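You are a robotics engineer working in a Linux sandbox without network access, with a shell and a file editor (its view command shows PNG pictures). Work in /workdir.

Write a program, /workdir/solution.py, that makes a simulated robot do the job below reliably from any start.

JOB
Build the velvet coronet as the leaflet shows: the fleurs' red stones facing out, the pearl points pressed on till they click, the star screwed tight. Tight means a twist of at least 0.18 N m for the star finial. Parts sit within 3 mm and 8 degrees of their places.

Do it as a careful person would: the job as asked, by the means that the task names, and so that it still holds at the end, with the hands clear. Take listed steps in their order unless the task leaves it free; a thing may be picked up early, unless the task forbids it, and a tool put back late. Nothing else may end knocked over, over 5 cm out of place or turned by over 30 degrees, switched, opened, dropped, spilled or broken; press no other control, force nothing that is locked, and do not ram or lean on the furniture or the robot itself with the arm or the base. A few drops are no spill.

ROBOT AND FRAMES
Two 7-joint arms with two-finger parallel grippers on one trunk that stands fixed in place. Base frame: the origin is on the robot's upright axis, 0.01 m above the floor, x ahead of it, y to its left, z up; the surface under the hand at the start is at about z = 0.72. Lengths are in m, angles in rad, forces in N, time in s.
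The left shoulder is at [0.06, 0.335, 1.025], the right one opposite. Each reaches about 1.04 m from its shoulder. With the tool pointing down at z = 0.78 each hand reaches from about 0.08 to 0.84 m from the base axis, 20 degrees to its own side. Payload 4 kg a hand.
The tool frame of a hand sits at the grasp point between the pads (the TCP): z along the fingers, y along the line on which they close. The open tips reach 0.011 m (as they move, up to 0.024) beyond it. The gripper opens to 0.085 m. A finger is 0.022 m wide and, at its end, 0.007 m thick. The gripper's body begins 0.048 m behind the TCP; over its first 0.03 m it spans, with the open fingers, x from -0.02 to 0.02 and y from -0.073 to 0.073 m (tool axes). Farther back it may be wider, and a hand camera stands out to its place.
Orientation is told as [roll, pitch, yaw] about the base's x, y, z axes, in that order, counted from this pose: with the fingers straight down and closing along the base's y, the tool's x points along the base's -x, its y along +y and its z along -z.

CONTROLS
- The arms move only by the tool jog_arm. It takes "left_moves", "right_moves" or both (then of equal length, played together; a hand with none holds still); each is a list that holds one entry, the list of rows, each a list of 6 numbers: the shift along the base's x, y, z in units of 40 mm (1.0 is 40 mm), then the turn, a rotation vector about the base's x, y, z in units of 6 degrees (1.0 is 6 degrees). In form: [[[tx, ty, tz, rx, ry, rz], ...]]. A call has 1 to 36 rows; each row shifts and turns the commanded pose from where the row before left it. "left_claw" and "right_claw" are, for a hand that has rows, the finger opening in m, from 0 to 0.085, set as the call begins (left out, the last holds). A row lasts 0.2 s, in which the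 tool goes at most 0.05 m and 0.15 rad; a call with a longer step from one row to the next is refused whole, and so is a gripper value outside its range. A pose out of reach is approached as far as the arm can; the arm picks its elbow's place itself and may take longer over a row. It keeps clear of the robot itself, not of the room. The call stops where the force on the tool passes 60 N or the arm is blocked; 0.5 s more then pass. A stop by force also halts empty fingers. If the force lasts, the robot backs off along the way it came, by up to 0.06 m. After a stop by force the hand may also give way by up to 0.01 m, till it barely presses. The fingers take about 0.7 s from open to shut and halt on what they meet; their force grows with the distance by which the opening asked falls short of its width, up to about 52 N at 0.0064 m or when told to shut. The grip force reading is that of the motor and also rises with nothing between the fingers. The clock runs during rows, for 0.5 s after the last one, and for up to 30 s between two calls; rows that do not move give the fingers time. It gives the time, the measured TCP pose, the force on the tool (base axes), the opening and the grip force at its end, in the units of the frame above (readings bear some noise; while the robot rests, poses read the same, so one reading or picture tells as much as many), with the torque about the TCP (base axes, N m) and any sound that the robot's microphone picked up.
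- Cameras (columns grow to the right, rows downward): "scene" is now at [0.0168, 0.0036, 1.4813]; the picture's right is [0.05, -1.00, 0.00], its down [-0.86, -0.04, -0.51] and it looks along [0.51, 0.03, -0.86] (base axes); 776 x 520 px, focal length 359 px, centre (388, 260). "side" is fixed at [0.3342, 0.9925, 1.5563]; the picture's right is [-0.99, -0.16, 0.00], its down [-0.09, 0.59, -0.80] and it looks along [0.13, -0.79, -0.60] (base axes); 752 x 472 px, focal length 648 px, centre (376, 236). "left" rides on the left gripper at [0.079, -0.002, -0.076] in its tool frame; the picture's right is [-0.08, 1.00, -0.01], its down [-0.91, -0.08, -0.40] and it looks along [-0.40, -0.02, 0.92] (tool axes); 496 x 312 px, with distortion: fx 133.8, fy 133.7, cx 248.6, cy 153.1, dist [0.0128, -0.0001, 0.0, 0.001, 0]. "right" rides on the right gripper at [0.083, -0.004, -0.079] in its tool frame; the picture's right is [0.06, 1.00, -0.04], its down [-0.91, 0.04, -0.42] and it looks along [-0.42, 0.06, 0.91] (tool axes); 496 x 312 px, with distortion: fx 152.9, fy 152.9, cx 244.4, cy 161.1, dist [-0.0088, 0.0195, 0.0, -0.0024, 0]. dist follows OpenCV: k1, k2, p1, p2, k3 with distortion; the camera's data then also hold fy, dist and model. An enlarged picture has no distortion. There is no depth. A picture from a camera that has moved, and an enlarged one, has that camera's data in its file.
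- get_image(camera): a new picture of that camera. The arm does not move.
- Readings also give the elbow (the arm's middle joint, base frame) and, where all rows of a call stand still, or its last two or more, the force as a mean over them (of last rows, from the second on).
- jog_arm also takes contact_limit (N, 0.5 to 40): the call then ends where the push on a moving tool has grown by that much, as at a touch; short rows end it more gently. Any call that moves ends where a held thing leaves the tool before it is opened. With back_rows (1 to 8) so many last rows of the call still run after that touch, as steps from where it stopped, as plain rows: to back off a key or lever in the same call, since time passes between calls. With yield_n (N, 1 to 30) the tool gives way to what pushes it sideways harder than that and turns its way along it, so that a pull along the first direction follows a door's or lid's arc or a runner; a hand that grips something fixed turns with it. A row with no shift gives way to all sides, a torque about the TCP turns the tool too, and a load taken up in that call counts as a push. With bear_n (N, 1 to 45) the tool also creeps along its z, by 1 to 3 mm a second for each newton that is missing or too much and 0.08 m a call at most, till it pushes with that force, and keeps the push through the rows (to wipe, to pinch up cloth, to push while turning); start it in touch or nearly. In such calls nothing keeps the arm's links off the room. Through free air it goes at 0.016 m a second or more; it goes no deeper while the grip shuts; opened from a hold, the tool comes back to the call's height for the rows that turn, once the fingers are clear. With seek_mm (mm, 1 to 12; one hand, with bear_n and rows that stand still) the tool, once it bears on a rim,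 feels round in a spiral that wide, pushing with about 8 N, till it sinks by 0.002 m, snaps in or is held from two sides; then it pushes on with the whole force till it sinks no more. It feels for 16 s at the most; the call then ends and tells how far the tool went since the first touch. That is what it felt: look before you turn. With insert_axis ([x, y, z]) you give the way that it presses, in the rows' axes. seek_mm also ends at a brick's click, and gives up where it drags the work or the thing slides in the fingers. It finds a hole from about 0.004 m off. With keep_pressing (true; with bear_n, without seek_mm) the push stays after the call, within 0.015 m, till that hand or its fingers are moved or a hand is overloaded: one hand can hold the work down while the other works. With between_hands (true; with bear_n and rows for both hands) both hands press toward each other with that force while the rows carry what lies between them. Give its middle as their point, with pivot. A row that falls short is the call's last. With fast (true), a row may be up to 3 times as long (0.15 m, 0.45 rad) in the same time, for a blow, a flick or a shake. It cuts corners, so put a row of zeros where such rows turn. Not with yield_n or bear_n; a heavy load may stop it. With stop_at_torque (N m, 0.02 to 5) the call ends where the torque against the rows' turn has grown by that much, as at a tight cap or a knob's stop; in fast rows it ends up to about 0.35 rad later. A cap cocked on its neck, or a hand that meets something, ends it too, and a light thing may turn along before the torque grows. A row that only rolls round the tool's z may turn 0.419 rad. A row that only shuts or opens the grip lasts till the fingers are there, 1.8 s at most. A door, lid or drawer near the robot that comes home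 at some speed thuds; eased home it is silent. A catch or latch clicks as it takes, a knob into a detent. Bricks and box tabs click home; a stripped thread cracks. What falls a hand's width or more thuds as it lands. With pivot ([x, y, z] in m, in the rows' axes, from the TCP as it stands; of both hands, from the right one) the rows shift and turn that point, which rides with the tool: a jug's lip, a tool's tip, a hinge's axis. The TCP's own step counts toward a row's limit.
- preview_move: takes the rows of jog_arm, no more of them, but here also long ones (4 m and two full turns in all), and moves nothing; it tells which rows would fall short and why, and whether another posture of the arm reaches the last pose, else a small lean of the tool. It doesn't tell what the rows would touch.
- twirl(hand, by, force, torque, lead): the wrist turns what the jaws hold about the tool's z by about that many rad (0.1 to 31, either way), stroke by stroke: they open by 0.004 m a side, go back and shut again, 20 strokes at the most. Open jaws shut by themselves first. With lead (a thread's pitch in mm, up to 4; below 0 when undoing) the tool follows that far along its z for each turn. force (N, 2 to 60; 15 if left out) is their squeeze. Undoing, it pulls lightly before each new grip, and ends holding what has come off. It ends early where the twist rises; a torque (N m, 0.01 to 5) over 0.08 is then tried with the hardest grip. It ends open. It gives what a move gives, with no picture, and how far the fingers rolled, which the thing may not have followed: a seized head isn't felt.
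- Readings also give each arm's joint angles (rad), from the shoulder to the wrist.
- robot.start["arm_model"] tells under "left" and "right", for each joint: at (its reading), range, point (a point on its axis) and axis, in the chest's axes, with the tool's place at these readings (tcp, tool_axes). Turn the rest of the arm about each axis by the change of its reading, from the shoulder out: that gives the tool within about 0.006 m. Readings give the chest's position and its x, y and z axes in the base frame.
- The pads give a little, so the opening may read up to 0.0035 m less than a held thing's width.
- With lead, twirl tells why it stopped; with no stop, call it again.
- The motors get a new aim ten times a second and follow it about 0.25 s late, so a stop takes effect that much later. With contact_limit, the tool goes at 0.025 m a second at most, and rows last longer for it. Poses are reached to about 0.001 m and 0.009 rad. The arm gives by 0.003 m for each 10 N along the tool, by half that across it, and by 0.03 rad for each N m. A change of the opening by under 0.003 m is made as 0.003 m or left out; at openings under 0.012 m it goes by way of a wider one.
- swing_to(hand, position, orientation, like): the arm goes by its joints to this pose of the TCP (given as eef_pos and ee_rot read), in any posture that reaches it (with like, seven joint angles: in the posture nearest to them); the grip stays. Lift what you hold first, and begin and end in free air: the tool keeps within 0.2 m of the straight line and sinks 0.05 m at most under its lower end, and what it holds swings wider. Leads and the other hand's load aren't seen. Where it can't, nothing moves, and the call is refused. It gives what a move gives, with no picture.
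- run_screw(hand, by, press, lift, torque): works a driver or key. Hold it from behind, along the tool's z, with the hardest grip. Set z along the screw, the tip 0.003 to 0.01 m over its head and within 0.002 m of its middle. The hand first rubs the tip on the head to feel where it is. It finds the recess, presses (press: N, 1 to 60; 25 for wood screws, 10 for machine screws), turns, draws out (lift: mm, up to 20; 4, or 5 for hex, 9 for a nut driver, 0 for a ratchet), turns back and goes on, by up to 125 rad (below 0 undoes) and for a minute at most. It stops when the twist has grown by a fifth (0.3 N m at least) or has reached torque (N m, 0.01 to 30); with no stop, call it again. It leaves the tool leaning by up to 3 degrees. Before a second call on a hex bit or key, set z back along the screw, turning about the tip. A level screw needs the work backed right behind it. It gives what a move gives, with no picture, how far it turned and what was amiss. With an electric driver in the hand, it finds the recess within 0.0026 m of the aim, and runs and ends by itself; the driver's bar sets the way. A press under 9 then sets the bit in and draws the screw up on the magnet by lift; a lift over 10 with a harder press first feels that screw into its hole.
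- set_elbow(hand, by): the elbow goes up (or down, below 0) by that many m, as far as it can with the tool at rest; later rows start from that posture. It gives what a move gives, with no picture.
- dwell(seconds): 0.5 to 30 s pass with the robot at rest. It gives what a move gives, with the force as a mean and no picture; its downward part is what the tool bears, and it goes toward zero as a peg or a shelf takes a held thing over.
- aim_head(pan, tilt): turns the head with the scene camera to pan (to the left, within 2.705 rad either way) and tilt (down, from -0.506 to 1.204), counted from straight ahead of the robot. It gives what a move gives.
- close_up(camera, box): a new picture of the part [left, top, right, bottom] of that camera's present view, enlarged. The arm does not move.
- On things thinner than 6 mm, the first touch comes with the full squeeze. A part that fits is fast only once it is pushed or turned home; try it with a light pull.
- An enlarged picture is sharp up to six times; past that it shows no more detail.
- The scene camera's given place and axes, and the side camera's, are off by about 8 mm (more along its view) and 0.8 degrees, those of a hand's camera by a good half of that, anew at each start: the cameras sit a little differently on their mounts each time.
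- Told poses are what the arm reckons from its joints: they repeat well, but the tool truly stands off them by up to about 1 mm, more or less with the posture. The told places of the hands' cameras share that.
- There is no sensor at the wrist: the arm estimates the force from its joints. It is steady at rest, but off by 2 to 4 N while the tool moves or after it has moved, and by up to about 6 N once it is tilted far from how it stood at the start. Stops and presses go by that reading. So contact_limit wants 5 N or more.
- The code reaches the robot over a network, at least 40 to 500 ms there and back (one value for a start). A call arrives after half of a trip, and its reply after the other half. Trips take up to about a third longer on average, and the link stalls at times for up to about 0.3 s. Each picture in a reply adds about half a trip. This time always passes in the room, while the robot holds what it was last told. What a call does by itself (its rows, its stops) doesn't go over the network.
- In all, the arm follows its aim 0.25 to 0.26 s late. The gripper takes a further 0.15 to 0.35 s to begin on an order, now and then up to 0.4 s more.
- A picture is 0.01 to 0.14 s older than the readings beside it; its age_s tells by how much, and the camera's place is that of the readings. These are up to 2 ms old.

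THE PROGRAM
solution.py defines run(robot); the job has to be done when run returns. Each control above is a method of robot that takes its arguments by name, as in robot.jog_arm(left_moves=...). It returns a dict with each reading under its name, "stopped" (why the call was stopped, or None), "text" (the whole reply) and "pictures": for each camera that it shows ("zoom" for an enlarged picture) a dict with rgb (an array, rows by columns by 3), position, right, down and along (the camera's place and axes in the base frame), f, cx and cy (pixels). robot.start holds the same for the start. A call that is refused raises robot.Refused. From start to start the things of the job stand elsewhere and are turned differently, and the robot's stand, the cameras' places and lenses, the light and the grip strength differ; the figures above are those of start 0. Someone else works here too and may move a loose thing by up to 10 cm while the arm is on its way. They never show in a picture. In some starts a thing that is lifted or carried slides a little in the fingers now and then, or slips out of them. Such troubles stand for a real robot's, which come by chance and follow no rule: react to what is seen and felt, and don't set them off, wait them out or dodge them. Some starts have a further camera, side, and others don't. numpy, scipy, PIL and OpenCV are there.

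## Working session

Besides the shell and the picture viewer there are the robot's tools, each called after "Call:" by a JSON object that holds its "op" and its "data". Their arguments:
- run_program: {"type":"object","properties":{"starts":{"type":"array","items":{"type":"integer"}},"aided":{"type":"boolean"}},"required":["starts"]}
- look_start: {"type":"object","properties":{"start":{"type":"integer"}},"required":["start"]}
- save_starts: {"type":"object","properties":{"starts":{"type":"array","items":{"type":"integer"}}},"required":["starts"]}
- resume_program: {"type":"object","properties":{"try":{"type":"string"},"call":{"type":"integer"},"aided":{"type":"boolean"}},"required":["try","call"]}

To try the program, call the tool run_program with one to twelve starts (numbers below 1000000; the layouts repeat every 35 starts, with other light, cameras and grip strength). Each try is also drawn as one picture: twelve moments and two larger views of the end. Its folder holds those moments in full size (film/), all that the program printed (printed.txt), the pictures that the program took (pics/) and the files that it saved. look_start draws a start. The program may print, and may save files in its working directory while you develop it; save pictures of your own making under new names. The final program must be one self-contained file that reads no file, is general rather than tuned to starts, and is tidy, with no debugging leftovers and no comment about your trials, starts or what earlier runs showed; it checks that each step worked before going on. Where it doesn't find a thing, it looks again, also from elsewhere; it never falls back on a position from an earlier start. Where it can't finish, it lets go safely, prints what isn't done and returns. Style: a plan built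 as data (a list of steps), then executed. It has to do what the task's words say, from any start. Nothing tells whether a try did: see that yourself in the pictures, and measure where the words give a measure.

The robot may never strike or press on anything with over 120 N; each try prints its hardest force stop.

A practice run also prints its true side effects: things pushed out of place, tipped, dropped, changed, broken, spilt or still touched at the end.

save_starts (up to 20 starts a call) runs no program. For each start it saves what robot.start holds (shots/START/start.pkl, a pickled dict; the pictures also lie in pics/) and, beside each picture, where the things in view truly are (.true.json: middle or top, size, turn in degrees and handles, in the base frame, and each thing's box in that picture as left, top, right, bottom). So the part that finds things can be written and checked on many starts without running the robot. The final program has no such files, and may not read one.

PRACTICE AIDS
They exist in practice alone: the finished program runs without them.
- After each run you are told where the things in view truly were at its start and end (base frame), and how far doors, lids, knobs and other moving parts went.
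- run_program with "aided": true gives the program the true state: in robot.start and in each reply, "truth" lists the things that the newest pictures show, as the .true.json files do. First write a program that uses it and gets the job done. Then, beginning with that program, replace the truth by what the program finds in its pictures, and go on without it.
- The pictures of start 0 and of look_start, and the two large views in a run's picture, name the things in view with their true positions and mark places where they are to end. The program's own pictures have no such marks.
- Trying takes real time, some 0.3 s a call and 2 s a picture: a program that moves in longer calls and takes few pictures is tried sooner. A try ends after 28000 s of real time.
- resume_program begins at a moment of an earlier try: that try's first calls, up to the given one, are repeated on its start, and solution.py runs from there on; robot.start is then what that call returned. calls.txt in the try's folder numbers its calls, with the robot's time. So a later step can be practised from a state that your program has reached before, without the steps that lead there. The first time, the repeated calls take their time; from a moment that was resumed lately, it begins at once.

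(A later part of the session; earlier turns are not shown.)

```bash
cd /workdir && cat src/k_work.py
```

```text
# ---------------------------------------------------------------- handling the parts

HOVER = 0.015
THREAD, PITCH = 4.1, 0.8
TIGHT = 0.5
ROUND_THE_STAR = 0.064


@dataclass(frozen=True)
class Step:
    """A part, its seat on the band (angle in degrees, the rest in mm), and what makes it fast there.

    level is the height of the seated part's foot, entry that at which it meets the band.
    """
    name: str
    angle: float
    radius: float
    level: float
    entry: float
    yaw: float = 0
    fasten: str = "leave"

    def __str__(self):
        return f"the {self.name}" + (f" at {self.angle} degrees" if self.radius else "")


class Fitter:
    """Carries out the steps."""

    def __init__(self, rig, bench, overview):
        self.rig, self.bench = rig, bench
        self.sight, self.mover = Sight(rig, bench), Mover(rig, bench)
        self.seated, self.doubted_grip = {}, None
        self.sight.survey(self.sight.learn_grounds(overview))

    def seat(self, step):
        mm, half = self.bench.mm, self.bench.kinds[step.name].half
        return (self.bench.band.pose @ turn(z=step.angle * DEG) @ shift(step.radius * mm, 0, step.level * mm + half)
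                @ turn(z=step.yaw * DEG))

    def drop(self, step):
        return (step.entry - step.level) * self.bench.mm

    def planner(self, step, part):
        return Planner(self.rig, self.bench, part, self.seat(step), self.drop(step) + HOVER)

    def holder(self):
        return next((arm for arm in self.rig.arms.values() if arm.load), None)

    def arm_near(self, point):
        return self.rig.arms["left" if point[1] > 0 else "right"]

    def stand_clear(self):
        for arm in self.rig.arms.values():
            self.mover.park(arm)

    # looking

    def look_round(self):
        self.stand_clear()
        view = self.rig.cameras["scene"].look(survey_points(self.bench.board.pose), (3, 2))
        self.sight.follow_band(view)
        self.sight.survey(self.sight.learn_grounds(view))

    def close_views(self, arm, point, radius, tiles=(1, 1)):
        """Two views of what is round a point, from different sides."""
        self.mover.park(arm.other)
        spots = np.array([spot for more in (0.12, 0.16, 0.22) for spot in self.mover.lookouts(arm, point, radius + more)])
        if not len(spots):
            raise Trouble(f"the {arm.hand} hand cannot get a view there")
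        rays, rolls = (spots @ arm.camera.mount)[:, :3, 3] - point, Posture(arm.hand, spots).roll
        costs = strain(arm.hand, spots) + 25 * length(rays) + [arm.wariness(spot) for spot in spots]
        one = np.argmin(costs + 0.2 * abs(rolls - arm.roll))
        two = np.argmin(costs + 0.2 * abs(rolls - rolls[one]) - 5 * np.minimum(length(unit(rays) - unit(rays[one])), 0.8))
        views = []
        for index in (one, two):
            self.mover.travel(arm, spots[index])
            views.append(self.sight.learn_grounds(arm.camera.look(point + ball(radius, 0, "space", 8).points, tiles)))
        return views

    def search(self, name):
        """Looks for such parts with the head's camera and, while none is found, along the table with the hands'."""
        self.look_round()
        for point in apply(self.bench.board.pose, list(itertools.product((0.1, 0.3, -0.1, -0.3), (0.13, -0.1), (0,)))):
            if not any(part.known for part in self.bench.loose(name)):
                with suppress(Trouble):
                    for view in self.close_views(self.arm_near(point), point, 0.13, (2, 2)):
                        self.sight.survey(view)

    def choose(self, step):
        """The loose part that is easiest to take for a step, and an arm that can look at it."""
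        if self.bench.missing(self.bench.kinds[step.name]):
            self.search(step.name)
        offers = [(self.planner(step, part).fetching(part.kind.standard(part.pose)), part)
                  for part in self.bench.loose(step.name) if part.known]
        if not offers:
            raise Trouble(f"no {step.name} is to be seen")
        reach, part = min(offers, key=lambda offer: offer[0].cost)
        return part, reach.arm or self.arm_near(part.position)

    def examine(self, part, arm):
        """Looks closely at a part and at those round it."""
        views = self.close_views(arm, part.position, part.kind.radius + 0.035)
        neighbours = [other for other in self.bench.loose() if other.known and other is not part
                      and length(other.position - part.position) < 0.05]
        for thing in (part, *neighbours):
            self.sight.inspect(thing, views)
        if not part.known:
            raise Trouble(f"the {part.kind.name} is not where it seemed to be")
        return views

    def verify(self, step):
        """Checks that a part is in its seat: from where the hands are and, if that is not enough, closely."""
        part, reach = self.seated[step]
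        glances = [arm.camera.look(part.surroundings(8 * MM)) for arm in self.rig.arms.values()]
        if not self.sight.sees_in_place(part, glances):
            self.look_round()
            if not self.sight.sees_in_place(part, self.close_views(reach.arm, part.position, part.kind.radius + 0.02)):
                del self.seated[step]
                part.put(None)
                raise Trouble(f"{step} is not in its place")

    # carrying

    @staticmethod
    def close_in(reach):
        """Takes the open hand from just behind a grip to it, and shuts it."""
        arm, width = reach.arm, reach.grip.width
        arm.feel(reach.tool, step=4.5 * MM)
        if close(arm.pose, reach.tool, 2.5 * MM, 3 * DEG):
            arm.set_fingers(0)
            if max(width - 5 * MM, 0.65 * width) < arm.opening < width + 3 * MM:
                return
        arm.setbacks.append(reach.tool)
        arm.set_fingers(reach.opening)
        arm.withdraw()
        raise Trouble("the fingers have not got hold of the part")

    def pick(self, step):
        part, looker = self.choose(step)
        views = self.examine(part, looker)
        part.put(part.kind.standard(part.pose))
        reach = self.planner(step, part).fetching(part.pose)
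        if not reach:
            raise Trouble(f"there is no room to grip the {step.name}")
        arm = reach.arm
        self.mover.park(arm.other)
        self.mover.travel(arm, reach.tool @ shift(z=-BACK_OFF), opening=reach.opening)
        self.sight.confirm(part, [*views, self.sight.learn_grounds(arm.camera.look(part.surroundings(8 * MM)))])
        self.close_in(replace(reach, frame=moved(reach.frame, difference(reach.frame, part.pose) * (1, 1, 0, 0, 0, 1))))
        arm.take(part, reach.grip)
        arm.slide(shift(z=0.03) @ arm.aim, 8 * MM)

    def hand_over(self, reach):
        taker, giver = reach.arm, reach.arm.other
        part = giver.load
        self.mover.park(taker)
        self.mover.travel(giver, reach.frame @ inverse(part.local))
        self.mover.travel(taker, reach.tool @ shift(z=-BACK_OFF), opening=reach.opening)
        self.sight.confirm(part, [arm.camera.look(part.surroundings(8 * MM)) for arm in (giver, taker)])
        self.close_in(replace(reach, frame=part.pose))
        taker.take(part, reach.grip)
        giver.load = None
        giver.set_fingers(giver.grip.width + 0.016)
        giver.withdraw()

    def lay_down(self, arm, planner):
        part = arm.load
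        reach = planner.laying(arm, arm.hold, part.kind.steady)
        if reach.cost > 40:
            reach = planner.laying(arm, arm.hold, [part.kind.resting(part.pose)])
        if not reach:
            raise Trouble(f"there is no room to set the {part.kind.name} down")
        self.mover.park(arm.other)
        self.mover.travel(arm, shift(z=0.02) @ reach.tool)
        arm.feel(shift(z=-1.3 * MM) @ reach.tool)
        arm.release(reach.opening, part.pose)
        arm.withdraw()

    def bring(self, step):
        """Gets a part over its seat, in a grip that can put it there."""
        for _ in range(12):
            arm = self.holder()
            if not arm:
                self.pick(step)
                continue
            planner = self.planner(step, arm.load)
            if reach := planner.seating(arm, arm.hold):
                self.mover.park(arm.other)
                self.mover.travel(arm, shift(z=self.drop(step) + HOVER) @ reach.tool)
                self.mover.watch(arm)
                self.sight.take_aim(arm)
                aimed = replace(reach, grip=arm.hold, frame=arm.load.kind.nearest(self.seat(step), arm.load.pose))
                if close(reach.tool, aimed.tool, 4 * MM, 5 * DEG):
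                    return aimed
            elif reach := planner.handing(arm, arm.hold):
                self.hand_over(reach)
            else:
                self.lay_down(arm, planner)
        raise Trouble(f"the {step.name} cannot be brought over its place")

    def insert(self, step, reach):
        """Lowers the load till it bears on its seat. Where it catches on the way, it is tried a little aside."""
        arm, height = reach.arm, self.drop(step) + 3 * MM
        for aside in (0, *(1.6 * MM * np.exp(2j * np.pi * np.arange(6) / 6))):
            goal = shift(aside.real, aside.imag) @ reach.tool
            arm.slide(shift(z=height) @ goal, 6 * MM)
            touched = arm.feel(shift(z=-11 * MM) @ goal, 8)
            if touched and abs(arm.pose - goal)[2, 3] < 3 * MM or self.has_clicked():
                return
            arm.slide(shift(z=height) @ goal, 6 * MM)
        arm.setbacks.append(reach.tool)
        arm.slide(shift(z=HOVER) @ arm.aim)
        raise Trouble(f"{step} has not gone in")

    # making fast

    def leave(self, part, reach):
        if part.carrier is not self.bench.band:
            arm = part.carrier
            arm.release(reach.opening, reach.frame, self.bench.band)
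            arm.withdraw()

    def has_clicked(self):
        return self.rig.has_heard("snap")

    def press(self, part, reach):
        """Presses a part down till it has clicked: in the fingers, and if that won't do, under their tips."""
        arm = reach.arm
        if arm.load:
            arm.bear(48, self.has_clicked)
            self.leave(part, reach)
        if not self.has_clicked():
            top = pose(apply(part.pose, (0, 0, part.kind.half)), reach.tool[:3, :3]) @ shift(z=-tip(0))
            self.mover.travel(arm, shift(z=0.02) @ top, opening=0)
            arm.set_fingers(0)
            arm.feel(shift(z=-8 * MM) @ top, 6, 2 * MM)
            arm.bear(52, self.has_clicked)
            arm.ease()
            arm.slide(shift(z=0.03) @ top)
        if not self.has_clicked():
            raise Trouble("it has not clicked")

    def twist(self, arm, angle, **options):
        """Turns the tool clockwise about the post while it keeps pressing, and tells whether something stopped it."""
        post, count = pose(self.bench.band.position), int(angle / 0.14) + 1
        lean = difference(arm.pose, arm.aim)
        return arm.follow([moved(post @ turn(z=-angle * (i + 1) / count) @ inverse(post) @ arm.pose, lean)
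                           for i in range(count)], pressing=True, **options)

    def leave_on_post(self, arm, height):
        band = self.bench.band
        arm.release(ROUND_THE_STAR, shift(*band.position[:2], height) @ turn(z=heading(arm.load.pose)), band)

    def take_on_post(self, part):
        """Grips a part from straight above with the nearer hand, with room in the wrist to turn it on."""
        arm = self.arm_near(part.position)
        grip = min((grip for grip in part.kind.grips if grip.use == "fit"), key=lambda grip: grip.frame[2, 2])
        rooms = [arm.room(Posture(arm.hand, part.pose @ twin @ grip.frame).roll) for twin in part.kind.twins]
        part.put(part.pose @ part.kind.twins[np.argmax([room * (room < 2 * MOST_ROLL) for room in rooms])], part.carrier)
        self.mover.park(arm.other)
        self.mover.travel(arm, part.pose @ grip.frame, opening=ROUND_THE_STAR)
        self.close_in(Reach(arm, grip, part.pose, ROUND_THE_STAR))
        arm.take(part, grip)
        return arm

    def tighten(self, arm):
        """Turns on in small steps, and tells whether the load has got tight in them."""
        arm.bear(32)
        torques = [0]
        while len(torques) < 10 and np.mean(torques[-2:]) < TIGHT:
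            self.twist(arm, 12 * DEG)
            torques.append(arm.reading("ft_torque")[2])
        arm.ease()
        return np.mean(torques[-2:]) >= TIGHT

    def screw(self, part, reach):
        """Screws a part down stroke by stroke, bearing on it so that the band stays put, till it is tight."""
        bottom = reach.frame[2, 3] - THREAD * self.bench.mm
        height, snug = np.clip(part.position[2], bottom, reach.frame[2, 3]), False
        if arm := self.holder():
            arm.bear(10)
            self.twist(arm, np.clip(arm.room(arm.roll), 0, 20 * DEG))
            self.leave_on_post(arm, height)
        for _ in range(30):
            arm = self.take_on_post(part)
            if snug and self.tighten(arm):
                return self.leave_on_post(arm, bottom)
            angle = np.clip(arm.room(arm.roll) - 0.3, 0, np.pi)
            arm.bear(20)
            snug = self.twist(arm, angle, stop_at_torque=0.25)
            height = max(height - PITCH * self.bench.mm * angle / (2 * np.pi), bottom)
            self.leave_on_post(arm, height)
        raise Trouble("it does not get tight")

    # whole steps

    def take_stock(self, step):
        """Deals with a part that a hand had when a try failed.

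        A grip that fails twice is given up. A part that has slipped out is
        looked for in its seat if it was over it, and else all round.
        """
        arm, seat = self.holder(), self.seat(step)
        if not arm:
            return
        if not arm.has_lost_load:
            arm.grip = self.doubted_grip = replace(arm.grip, use="shift" if arm.grip is self.doubted_grip else arm.grip.use)
        elif length((arm.load.pose - seat)[:2, 3]) < 0.01:
            frame = pose(seat[:3, 3]) @ turn(z=heading(arm.load.pose))
            self.seated[step] = arm.load, Reach(arm, arm.grip, frame, arm.grip.width + 4 * MM)
            self.leave(*self.seated[step])
        else:
            arm.load.put(None)
            arm.load = None

    def mount(self, step):
        """Puts a part in its seat and makes it fast. Called again, it goes on from where it has got to."""
        self.take_stock(step)
        if step not in self.seated:
            reach = self.bring(step)
            self.insert(step, reach)
            self.seated[step] = reach.arm.load, reach
        elif not self.holder():
            self.verify(step)
        getattr(self, step.fasten)(*self.seated[step])
        self.verify(step)

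    def let_go(self, step):
        """Leaves a part that is still held in its seat or on the felt, and takes both hands clear."""
        self.take_stock(step)
        if step in self.seated:
            self.leave(*self.seated[step])
        elif arm := self.holder():
            self.lay_down(arm, self.planner(step, arm.load))
        self.stand_clear()

    def work_off(self, steps):
        """Carries out the steps in their order, and takes each off the list once it is done."""
        while steps:
            self.rig.start_afresh()
            try:
                persist(10, self.mount, steps[0])
            except Trouble:
                persist(3, self.let_go, steps[0])
                raise
            steps.pop(0)
        persist(3, self.stand_clear)


def persist(tries, action, *arguments):
    """Does something again till it works."""
    for _ in range(tries - 1):
        with suppress(Trouble):
            return action(*arguments)
    return action(*arguments)


# ---------------------------------------------------------------- the plan

PLAN = [
    *(Step("fleur", angle, RIM, level=25.3, entry=40.4, yaw=-90) for angle in (0, 90, 180, 270)),
    *(Step("pearl point", angle, RIM, level=42.3, entry=49.8, fasten="press") for angle in (45, 135, 225, 315)),
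    Step("dome", 0, 0, level=19.2, entry=148.1),
    Step("silver arch", 0, 0, level=19.2, entry=78),
    Step("gold arch", 90, 0, level=19.2, entry=78),
    Step("collar", 0, 0, level=104.3, entry=148.1),
    Step("orb", 0, 0, level=113.9, entry=148.1),
    Step("star", 0, 0, level=144.4, entry=148.1, fasten="screw"),
]


def run(robot):
    rig, steps = Rig(robot), list(PLAN)
    try:
        bench, overview = persist(4, take_bearings, rig, [step.name for step in steps])
        Fitter(rig, bench, overview).work_off(steps)
    except Trouble as trouble:
        print(f"Stopped: {trouble}.")
    print(f"Not done: {', '.join(map(str, steps))}." if steps else "The coronet is built.")
```

```bash
cd /workdir && cat src/d_rig.py src/e_parts.py
```

```text
# ---------------------------------------------------------------- the robot

ROW = np.array([0.04] * 3 + [6 * DEG] * 3)
UPPER_ARM, FOREARM, WRIST = 0.4208, 0.3143, 0.3095
MOST_ROLL = 2.85
GIVE = 0.7 * MM
WIDE_OPEN = 0.085
BACK_OFF = 0.04


def shoulder(hand):
    return np.array([0.06, 0.33 * SIDE[hand], 1.025])


def tip(opening):
    """How far the fingertips reach beyond the tool's centre point."""
    return np.sqrt((57.15 * MM) ** 2 - (opening / 2 - 5.5 * MM) ** 2) - 33 * MM


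@lru_cache(maxsize=256)
def hand_boxes(wide, narrow):
    """Boxes in the tool's frame that hold the hand at any opening between these two."""
    inner, outer, end = narrow / 2 / MM, wide / 2 / MM, tip(narrow) / MM
    finger = [(11, inner, outer + 7.5, end - 37.5, end), (7.5, inner, outer + 16, end - 12, end - 4),
              (7.5, inner, outer + 20, end - 24, end - 12), (12, inner, outer + 25, end - 38, end - 24)]
    finger += [(20, inner + 5 - 0.4 * inner * i, min(outer + 33 + 10 * i, 74), end - 50 - 12 * i, end - 38 - 12 * i)
               for i in range(3)]
    body = [(-20, 20, min(outer + 64, 74), -80, -48), (-39, 39, 39, -125, -78), (-47, 47, 47, -350, -125),
            (-65, -37, 20, -125, -85), (60, 104, 24, -125, -72), (35, 78, 48, -170, -125)]
    boxes = [((-x, side * near, back), (x, side * far, front)) for x, near, far, back, front in finger for side in (-1, 1)]
    boxes += [((low, -y, back), (high, y, front)) for low, high, y, back, front in body]
    return np.sort(boxes, axis=1) * MM


class Posture:
    """About how an arm stands, with its elbow up, at some tool poses.

    stretch is the distance from the shoulder to the wrist. swing, bend and roll
    are the wrist's three joints; twist is swing and roll together. Where the
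    wrist is nearly straight or bent upward, only the twist is sure.
    """

    def __init__(self, hand, tools):
        side, way = SIDE[hand], tools[..., :3, 3] - WRIST * tools[..., :3, 2] - shoulder(hand)
        self.stretch, ahead = length(way), unit(way)
        hinge = unit(np.cross(ahead, (0, 0, 1)))
        cosine = np.clip((self.stretch ** 2 + FOREARM ** 2 - UPPER_ARM ** 2) / (2 * self.stretch * FOREARM), -1, 1)
        forearm = cosine[..., None] * ahead + np.sqrt(1 - cosine ** 2)[..., None] * np.cross(ahead, hinge)
        wrist = np.stack([np.cross(hinge, forearm), hinge, forearm], -2) @ tools[..., :3, :3]
        self.bend = np.arccos(np.clip(wrist[..., 2, 2], -1, 1))
        self.swing = side * np.arctan2(-wrist[..., 1, 2], -wrist[..., 0, 2])
        self.sure = (self.bend > 0.3) & (abs(self.swing) < 1.9)
        twist = side * np.arctan2(wrist[..., 1, 0] - wrist[..., 0, 1], wrist[..., 0, 0] + wrist[..., 1, 1])
        self.roll = np.where(self.sure, -side * np.arctan2(wrist[..., 2, 1], wrist[..., 2, 0]), twist)
        self.twist = self.roll + self.swing * self.sure


def rows_of(poses):
    return np.array([difference(start, goal) for start, goal in zip(poses, poses[1:])]) / ROW


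class Arm:
    def __init__(self, rig, hand):
        self.rig, self.hand = rig, hand
        self.offset = np.zeros(3)
        self.aim = self.pose
        self.load, self.grip = None, None
        self.setbacks = []

    def reading(self, name):
        return np.array(self.rig.readings[f"{self.hand}_{name}"], float)

    @property
    def pose(self):
        rotation = Rotation.from_euler("xyz", self.reading("ee_rot")).as_matrix()
        return pose(self.reading("eef_pos") + self.offset, rotation) @ DOWN

    @property
    def opening(self):
        return float(self.reading("opening"))

    @property
    def roll(self):
        return self.reading("joint angles")[6]

    @property
    def other(self):
        return self.rig.arms[OTHER[self.hand]]

    @property
    def camera(self):
        return self.rig.cameras[self.hand]

    @property
    def hold(self):
        """The grip as the load now sits in the fingers."""
        return replace(self.grip, frame=inverse(self.load.local))

    @property
    def has_lost_load(self):
        return bool(self.load) and self.opening < 0.6 * self.grip.width

    def wariness(self, tool):
        """A cost for tool poses like those at which something has gone wrong in this step."""
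        return 3 * sum(close(shift(z=(tool - bad)[2, 3]) @ bad, tool, 0.045, 10 * DEG) for bad in self.setbacks)

    def room(self, roll):
        """How far the wrist can turn clockwise from this roll."""
        return MOST_ROLL - SIDE[self.hand] * roll

    def correct(self, offset):
        """Takes note of how far the tool truly stands off its readings."""
        self.aim, self.offset = pose(offset - self.offset) @ self.aim, offset

    def links(self):
        """Points on the forearm and on the upper arm."""
        joints = [apply(self.pose, (0, 0, -WRIST)), self.reading("elbow"), shoulder(self.hand)]
        return [np.concatenate(np.linspace(a, b, 8)[:, None] + ball(0.05, 0, "robot", 8).points)
                for a, b in zip(joints, joints[1:])]

    def solids(self):
        opening = self.grip.width + 2.5 * MM if self.load else self.opening
        boxes = hand_boxes(opening, opening) + [[-0.5 * MM], [0.5 * MM]]
        return (placed(self.pose, [block(*box.T, "robot") for box in boxes])
                + [Solid(link, "robot") for link in self.links()])

    def can_follow(self, path):
        rows = rows_of([self.aim, *path[::-(len(path) // 36 + 1)][::-1]])
        return "fall short" not in self.rig.call("preview_move", **{f"{self.hand}_moves": [rows.tolist()]})["text"]

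    def follow(self, path, opening=None, pressing=False, **options):
        """Takes the tool through these poses, one a row, and tells whether something stopped it."""
        if opening is not None:
            options[f"{self.hand}_claw"] = float(min(opening, WIDE_OPEN))
        for done in range(0, len(path), 36):
            poses = [self.aim, *path[done:done + 36]]
            rows = rows_of(poses)
            reply = self.rig.call("jog_arm", **{f"{self.hand}_moves": [rows.tolist()]}, **options)
            reached = self.pose
            if reply["stopped"]:
                line = [moved(start, row * ROW * i / 10) for start, row in zip(poses, rows) for i in range(11)]
                nearest = min(line, key=lambda tool: length(difference(tool, reached) / ROW))
                self.aim = nearest if "row's line" in reply["stopped"] else reached
            elif "out of reach" in reply["text"]:
                self.aim = reached
            else:
                self.aim = moved(poses[-1], (0 if pressing else 0.3) * difference(poses[-1], reached))
            if self.has_lost_load or self.other.has_lost_load:
                raise Trouble("the part has slipped out of the fingers")
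            if reply["stopped"]:
                return True
            if not pressing and not close(poses[-1], reached, 4 * MM, 3 * DEG):
                raise Trouble(f"the {self.hand} hand has not reached its goal")
        return False

    def slide(self, goal, step=0.012, **options):
        """Takes the tool straight to a pose near by, and tells whether something stopped it."""
        way = difference(self.aim, goal)
        count = int(max(length(way[:3]) / step, length(way[3:]) / 0.1)) + 1
        return self.follow([moved(self.aim, way * (i + 1) / count) for i in range(count)], **options)

    def feel(self, goal, force=10.0, step=3 * MM):
        """Takes the tool slowly toward a pose, and tells whether it has touched something on the way."""
        return self.slide(goal, step, pressing=True, contact_limit=force)

    def bear(self, force, done=lambda: False):
        """Presses straight down, harder and harder. The arm gives outward too, so its aim leans against that."""
        spot, idle = self.pose, self.reading("force")
        lean = np.r_[0.3 * unit((shoulder(self.hand) - spot[:3, 3])[:2]), -1, 0, 0, 0]
        depth, push = 0, np.zeros(3)
        while push[2] < force - 2 and depth < 2 * force * GIVE and (spot - self.pose)[2, 3] < 4 * MM and not done():
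            depth += min(force - push[2], 7) * GIVE
            if self.slide(moved(shift(z=(self.pose - spot)[2, 3]) @ spot, lean * depth), 3 * MM, pressing=True):
                break
            push, lean = self.reading("force") - idle, difference(self.pose, self.aim)
            lean[:2] += 0.5 * GIVE * push[:2]
            lean /= max(-lean[2], 0.7 * depth)

    def ease(self):
        """Stops pressing."""
        self.slide(self.pose, 6 * MM, pressing=True)

    def set_fingers(self, opening):
        self.follow([self.aim] * 3, opening, pressing=True)

    def take(self, part, grip):
        """Takes note of a part that the fingers have shut on, and so brought to the middle."""
        aside = (inverse(self.pose) @ part.pose @ grip.frame)[1, 3]
        part.put(pose(-aside * self.pose[:3, 1]) @ part.pose, self)
        self.load, self.grip = part, grip

    def release(self, opening, frame, carrier=None):
        """Lets go of the load, which then has this pose."""
        self.load.put(frame, carrier)
        self.load = None
        self.ease()
        self.set_fingers(opening)

    def withdraw(self):
        self.slide(self.aim @ shift(z=-BACK_OFF))


class Camera:
    def __init__(self, rig, name, picture):
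        self.rig, self.name = rig, name
        self.arm = rig.arms.get(name)
        self.whole = View(picture)
        self.mount = inverse(self.arm.pose) @ self.whole.told if self.arm else self.whole.told
        self.correction = np.eye(4)

    @property
    def pose(self):
        return (self.arm.pose if self.arm else np.eye(4)) @ self.mount @ self.correction

    def look(self, points, tiles=(1, 1)):
        """An enlarged view of these points, pieced together from so many pictures across and down."""
        size, tiles = self.whole.size, np.array(tiles)
        pixels = np.clip(self.whole.pixels(apply(inverse(self.pose), points)), 0, size)
        low, high = pixels.min(0), pixels.max(0)
        box = np.minimum(np.ceil(size * max(*((high - low) / tiles + 2) / size, 1 / 6)), size)
        tiles = np.clip(np.ceil((high - low - 2) / (box - 2)), 1, tiles).astype(int)
        first = np.rint((low + high - (box - 2) * tiles) / 2 - 1)
        corners = [np.clip(first + (box - 2) * index, 0, size - box) for index in np.ndindex(*tiles)]
        replies = [self.rig.call("close_up", camera=self.name, box=[int(edge) for edge in (*corner, *corner + box)])
                   for corner in corners]
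        view = View(pieced([reply["pictures"]["zoom"] for reply in replies]),
                    [solid for arm in self.rig.arms.values() for solid in arm.solids()])
        return self.corrected(view)

    def corrected(self, view):
        view.pose = pose(self.arm.offset if self.arm else 0) @ view.told @ self.correction
        return view


class Rig:
    """The robot with its latest readings and the sounds that it has heard."""

    def __init__(self, robot):
        self.robot = robot
        self.readings = dict(robot.start)
        self.sounds = []
        self.arms = {hand: Arm(self, hand) for hand in HANDS}
        self.cameras = {name: Camera(self, name, robot.start["pictures"][name]) for name in ("scene", *HANDS)}

    def call(self, control, **arguments):
        try:
            reply = getattr(self.robot, control)(**arguments)
        except self.robot.Refused as refusal:
            raise Trouble(f"{control} was refused: {refusal}") from refusal
        self.readings.update(reply)
        if reply.get("heard"):
            self.sounds.append(str(reply["heard"]))
        return reply

    def start_afresh(self):
        self.sounds.clear()
        for arm in self.arms.values():
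            arm.setbacks.clear()

    def has_heard(self, sound):
        return any(sound in heard for heard in self.sounds)


# ---------------------------------------------------------------- the kinds of parts and how to hold them

ROUND = 24
FROM_TOP = DOWN
FROM_SIDE = turn(y=np.pi / 2)
FROM_FACE = turn(z=np.pi / 2) @ FROM_SIDE


@dataclass
class Hold:
    """A family of grips at a point of a part, in mm and degrees.

    One with the use "fit" can put the part in its place, and one with "pass"
    leaves room for the other hand to take it. The tool may reach so far past the
    point, be pitched about the line on which it closes, and be set aside.
    """
    use: str
    point: tuple
    approach: np.ndarray
    pasts: tuple
    pitch: int = 45
    asides: tuple = (0,)


@dataclass(eq=False)
class Grip:
    """A pose of the tool in a part's frame. One with the use "shift" can only move the part to a better spot."""
    use: str
    frame: np.ndarray
    width: float
    cost: float


def surface(model, step):
    """Points about a step apart on the surfaces of a model."""
    points = []
    for solid in model:
        for a, b, c in solid.points[ConvexHull(solid.points).simplices]:
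            u, v = np.meshgrid(*(np.linspace(0, 1, int(1.5 * length(corner - a) / step) + 2) for corner in (b, c)))
            points.append(a + np.c_[u[u + v <= 1], v[u + v <= 1]] @ [b - a, c - a])
    points = np.concatenate([solid.points for solid in model] + points)
    return points[np.unique(np.rint(points / step), axis=0, return_index=True)[1]]


class Kind:
    """A kind of thing, in metres at its true size, with its frame halfway up its axis.

    It looks the same folds times in a turn about that axis. rests are the turns
    (in degrees about x and y) in which it is mostly found and can be set down,
    falls the other ones in which it can lie or lean.
    """

    def __init__(self, name, model, size, folds=1, rests=((0, 0),), falls=(), holds=(), reversible=False,
                 centred=True, grain=2.5):
        heights = np.concatenate([solid.points[:, 2] for solid in model])
        self.half = heights.max() / 2 * size * MM if centred else 0
        self.to_frame = shift(z=-self.half) @ scaled(size * MM)
        self.name, self.size, self.folds, self.reversible, self.grain = name, size, folds, reversible, grain * MM
        self.model = placed(self.to_frame, model)
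        self.corners = np.concatenate([solid.points for solid in self.model])
        self.radius = length(self.corners).max()
        self.twins = [turn(z=2 * np.pi * i / folds) for i in range(folds)]
        self.steady = [self.resting(turn(x * DEG, y * DEG)) @ twin
                       for x, y in rests for twin in self.twins[:1 if folds == ROUND else 2]]
        self.rests, self.falls = self.lying(rests), self.lying(falls)
        self.grips = [grip for hold in holds for grip in self.grips_of(hold) if grip]
        self.outlines = {}

    @cached_property
    def cloud(self):
        return surface(self.model, self.grain)

    @cached_property
    def skin(self):
        return surface(self.model, self.grain / 2)

    def resting(self, frame):
        """The pose, turned like this one, in which the part touches a level floor."""
        rest = pose(rotation=frame[:3, :3])
        return shift(z=-apply(rest, self.corners)[:, 2].min()) @ rest

    def lying(self, turns):
        """Poses on a level floor, with every yaw that makes a difference."""
        poses = []
        for x, y in turns:
            rest = self.resting(turn(x * DEG, y * DEG))
            corners = apply(rest, self.corners)
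            upright = x == y == 0
            span = 2 * np.pi / (self.folds if upright else 1)
            count = 1 if upright and self.folds == ROUND else int(span * length(corners[:, :2]).max() / (4 * MM)) + 1
            poses += [turn(z=span * i / count) @ rest for i in range(count)]
        return poses

    def grip(self, use, tips, cost):
        """The grip that the fingers get from this pose of their tips, if the pads meet the part about squarely."""
        x, y, z = apply(inverse(tips), self.skin).T / MM
        inset = np.minimum(11 - abs(x), -z)
        between = (inset > -1.5) & (abs(y) < 45) & (z > -37)
        low, high = y[between].min(initial=45), y[between].max(initial=-45)
        contacts = [between & (inset > 1) & (abs(y - side) < 0.5) for side in (low, high)]
        if not all(contact.any() for contact in contacts) or high - low > 66:
            return None
        one, other = (np.c_[x[contact], z[contact]] for contact in contacts)
        skew = length(one[:, None] - other).min() / (high - low + 5)
        cost += 3 * ramp(skew, 0.1, 0.35) + 5 * ramp(min(inset[contact].max() for contact in contacts), 4.5, 1)
        width = round(high - low, 1) * MM
        return Grip(use, tips @ shift(y=(low + high) / 2 * MM, z=-tip(width)), width, cost) if skew < 0.35 else None

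    def grips_of(self, hold):
        if hold.approach is FROM_SIDE:
            spins = [(turn(z=spin * DEG), abs(spin) / 30) for spin in (-20, -10, 0, 10, 20)]
        else:
            spins = [(twin, 0) for twin in (self.twins if self.folds > 1 else [np.eye(4), turn(z=np.pi)])]
        flips = (0,) if hold.approach is FROM_TOP and not any(hold.point[:2]) else (0, np.pi)
        for (spin, cost), pitch, past, aside, flip in itertools.product(
                spins, range(-hold.pitch, hold.pitch + 1, 15), hold.pasts, hold.asides, flips):
            tips = (spin @ pose(apply(self.to_frame, hold.point)) @ hold.approach @ turn(y=pitch * DEG)
                    @ shift(x=aside * MM, z=past * MM) @ turn(z=flip))
            yield self.grip(hold.use, tips, cost + 0.4 * hold.pasts.index(past) + 0.08 * abs(aside - hold.asides[0]))

    def outline(self, eye):
        """A rough outline as seen from about that place."""
        key = (*np.rint(6 * unit(eye)), np.rint(2 * np.log(length(eye))))
        if key not in self.outlines:
            self.outlines[key] = outline(self.model, eye, self.radius / 10)
        return self.outlines[key]

    def nearest(self, frame, like):
        """Of the poses that look the same as frame, the one that is turned most like another."""
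        if self.reversible and frame[:3, 2] @ like[:3, 2] < 0:
            frame = frame @ DOWN
        between = frame[:3, :3].T @ like[:3, :3]
        spin = np.arctan2(between[1, 0] - between[0, 1], between[0, 0] + between[1, 1])
        fold = 2 * np.pi / self.folds
        return frame @ turn(z=spin if self.folds == ROUND else fold * np.rint(spin / fold))

    def error(self, frame, goal):
        """The distance and the angle by which a pose is off a goal."""
        way = difference(frame, self.nearest(goal, frame))
        return length(way[:3]), length(way[3:])

    def standard(self, frame):
        """Of the poses that look the same, the one with z upward and, if round, x downward."""
        if self.reversible and frame[2, 2] < 0:
            frame = frame @ DOWN
        if self.folds == ROUND:
            frame = frame @ turn(z=np.arctan2(-frame[2, 1], -frame[2, 0]))
        return frame


def catalogue(size):
    edges = (0, 4, -4, 7.5, -7.5)
    fleur = [Hold("fit", (0, 0, 48), FROM_TOP, (8, 5)), Hold("pass", (0, 0, 16.2), FROM_FACE, (3, 1.3), 15, (7,))]
    pearl = [Hold("fit", (0, 0, 26.6), FROM_TOP, (8,)), Hold("pass", (0, 0, 7), FROM_SIDE, (3.5, 2.5), 30, (5.5, 4))]
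    star = [Hold("fit", (0, 0, 26), FROM_TOP, (8, 6.5)), Hold("pass", (0, 0, 7.4), FROM_FACE, (4, 2.5), 30, (6,))]
    dome = [Hold("fit", (0, 0, 68), FROM_TOP, (5,))]
    collar = [Hold("fit", (0, 0, 4.8), FROM_TOP, (3.3, 2), asides=edges),
              Hold("pass", (0, 0, 4.8), FROM_SIDE, (4,), 30, (6,))]
    orb = [Hold("fit", (0, 0, 13.3), FROM_TOP, (7, 4), asides=edges),
           Hold("pass", (0, 0, 13.3), FROM_SIDE, (4,), 45, (7,))]

    def arch(name, model, rise):
        holds = [Hold("fit", (31, 0, 81.3 + rise), FROM_TOP, (7,)),
                 Hold("pass", (59.2, 0, 35), FROM_FACE, (4,), 15)]
        return Kind(name, model, size, 2, falls=((86, 0),), holds=holds)

    kinds = [Kind("dome", dome_model(), size, ROUND, falls=((0, 25), (0, 90), (0, 150)), holds=dome, grain=4),
             arch("silver arch", silver_arch_model(), 0),
             arch("gold arch", gold_arch_model(), 5.7),
             Kind("orb", orb_model(), size, ROUND, falls=((0, 35), (0, 70), (0, 90)), holds=orb, reversible=True),
             Kind("fleur", fleur_model(), size, 1, ((0, 0), (90, 0)), ((-83, 0), (-97, 0)), fleur),
             Kind("pearl point", pearl_model(), size, ROUND, ((0, 0), (0, 88)), ((0, 65), (0, 115)), pearl),
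             Kind("star", star_model(), size, 2, ((0, 0), (100, 0)), ((120, 0), (82, 0), (60, 0), (0, 72), (0, 144)), star),
             Kind("collar", collar_model(), size, ROUND, falls=((0, 32), (0, 60)), holds=collar, reversible=True)]
    return {kind.name: kind for kind in kinds}
```

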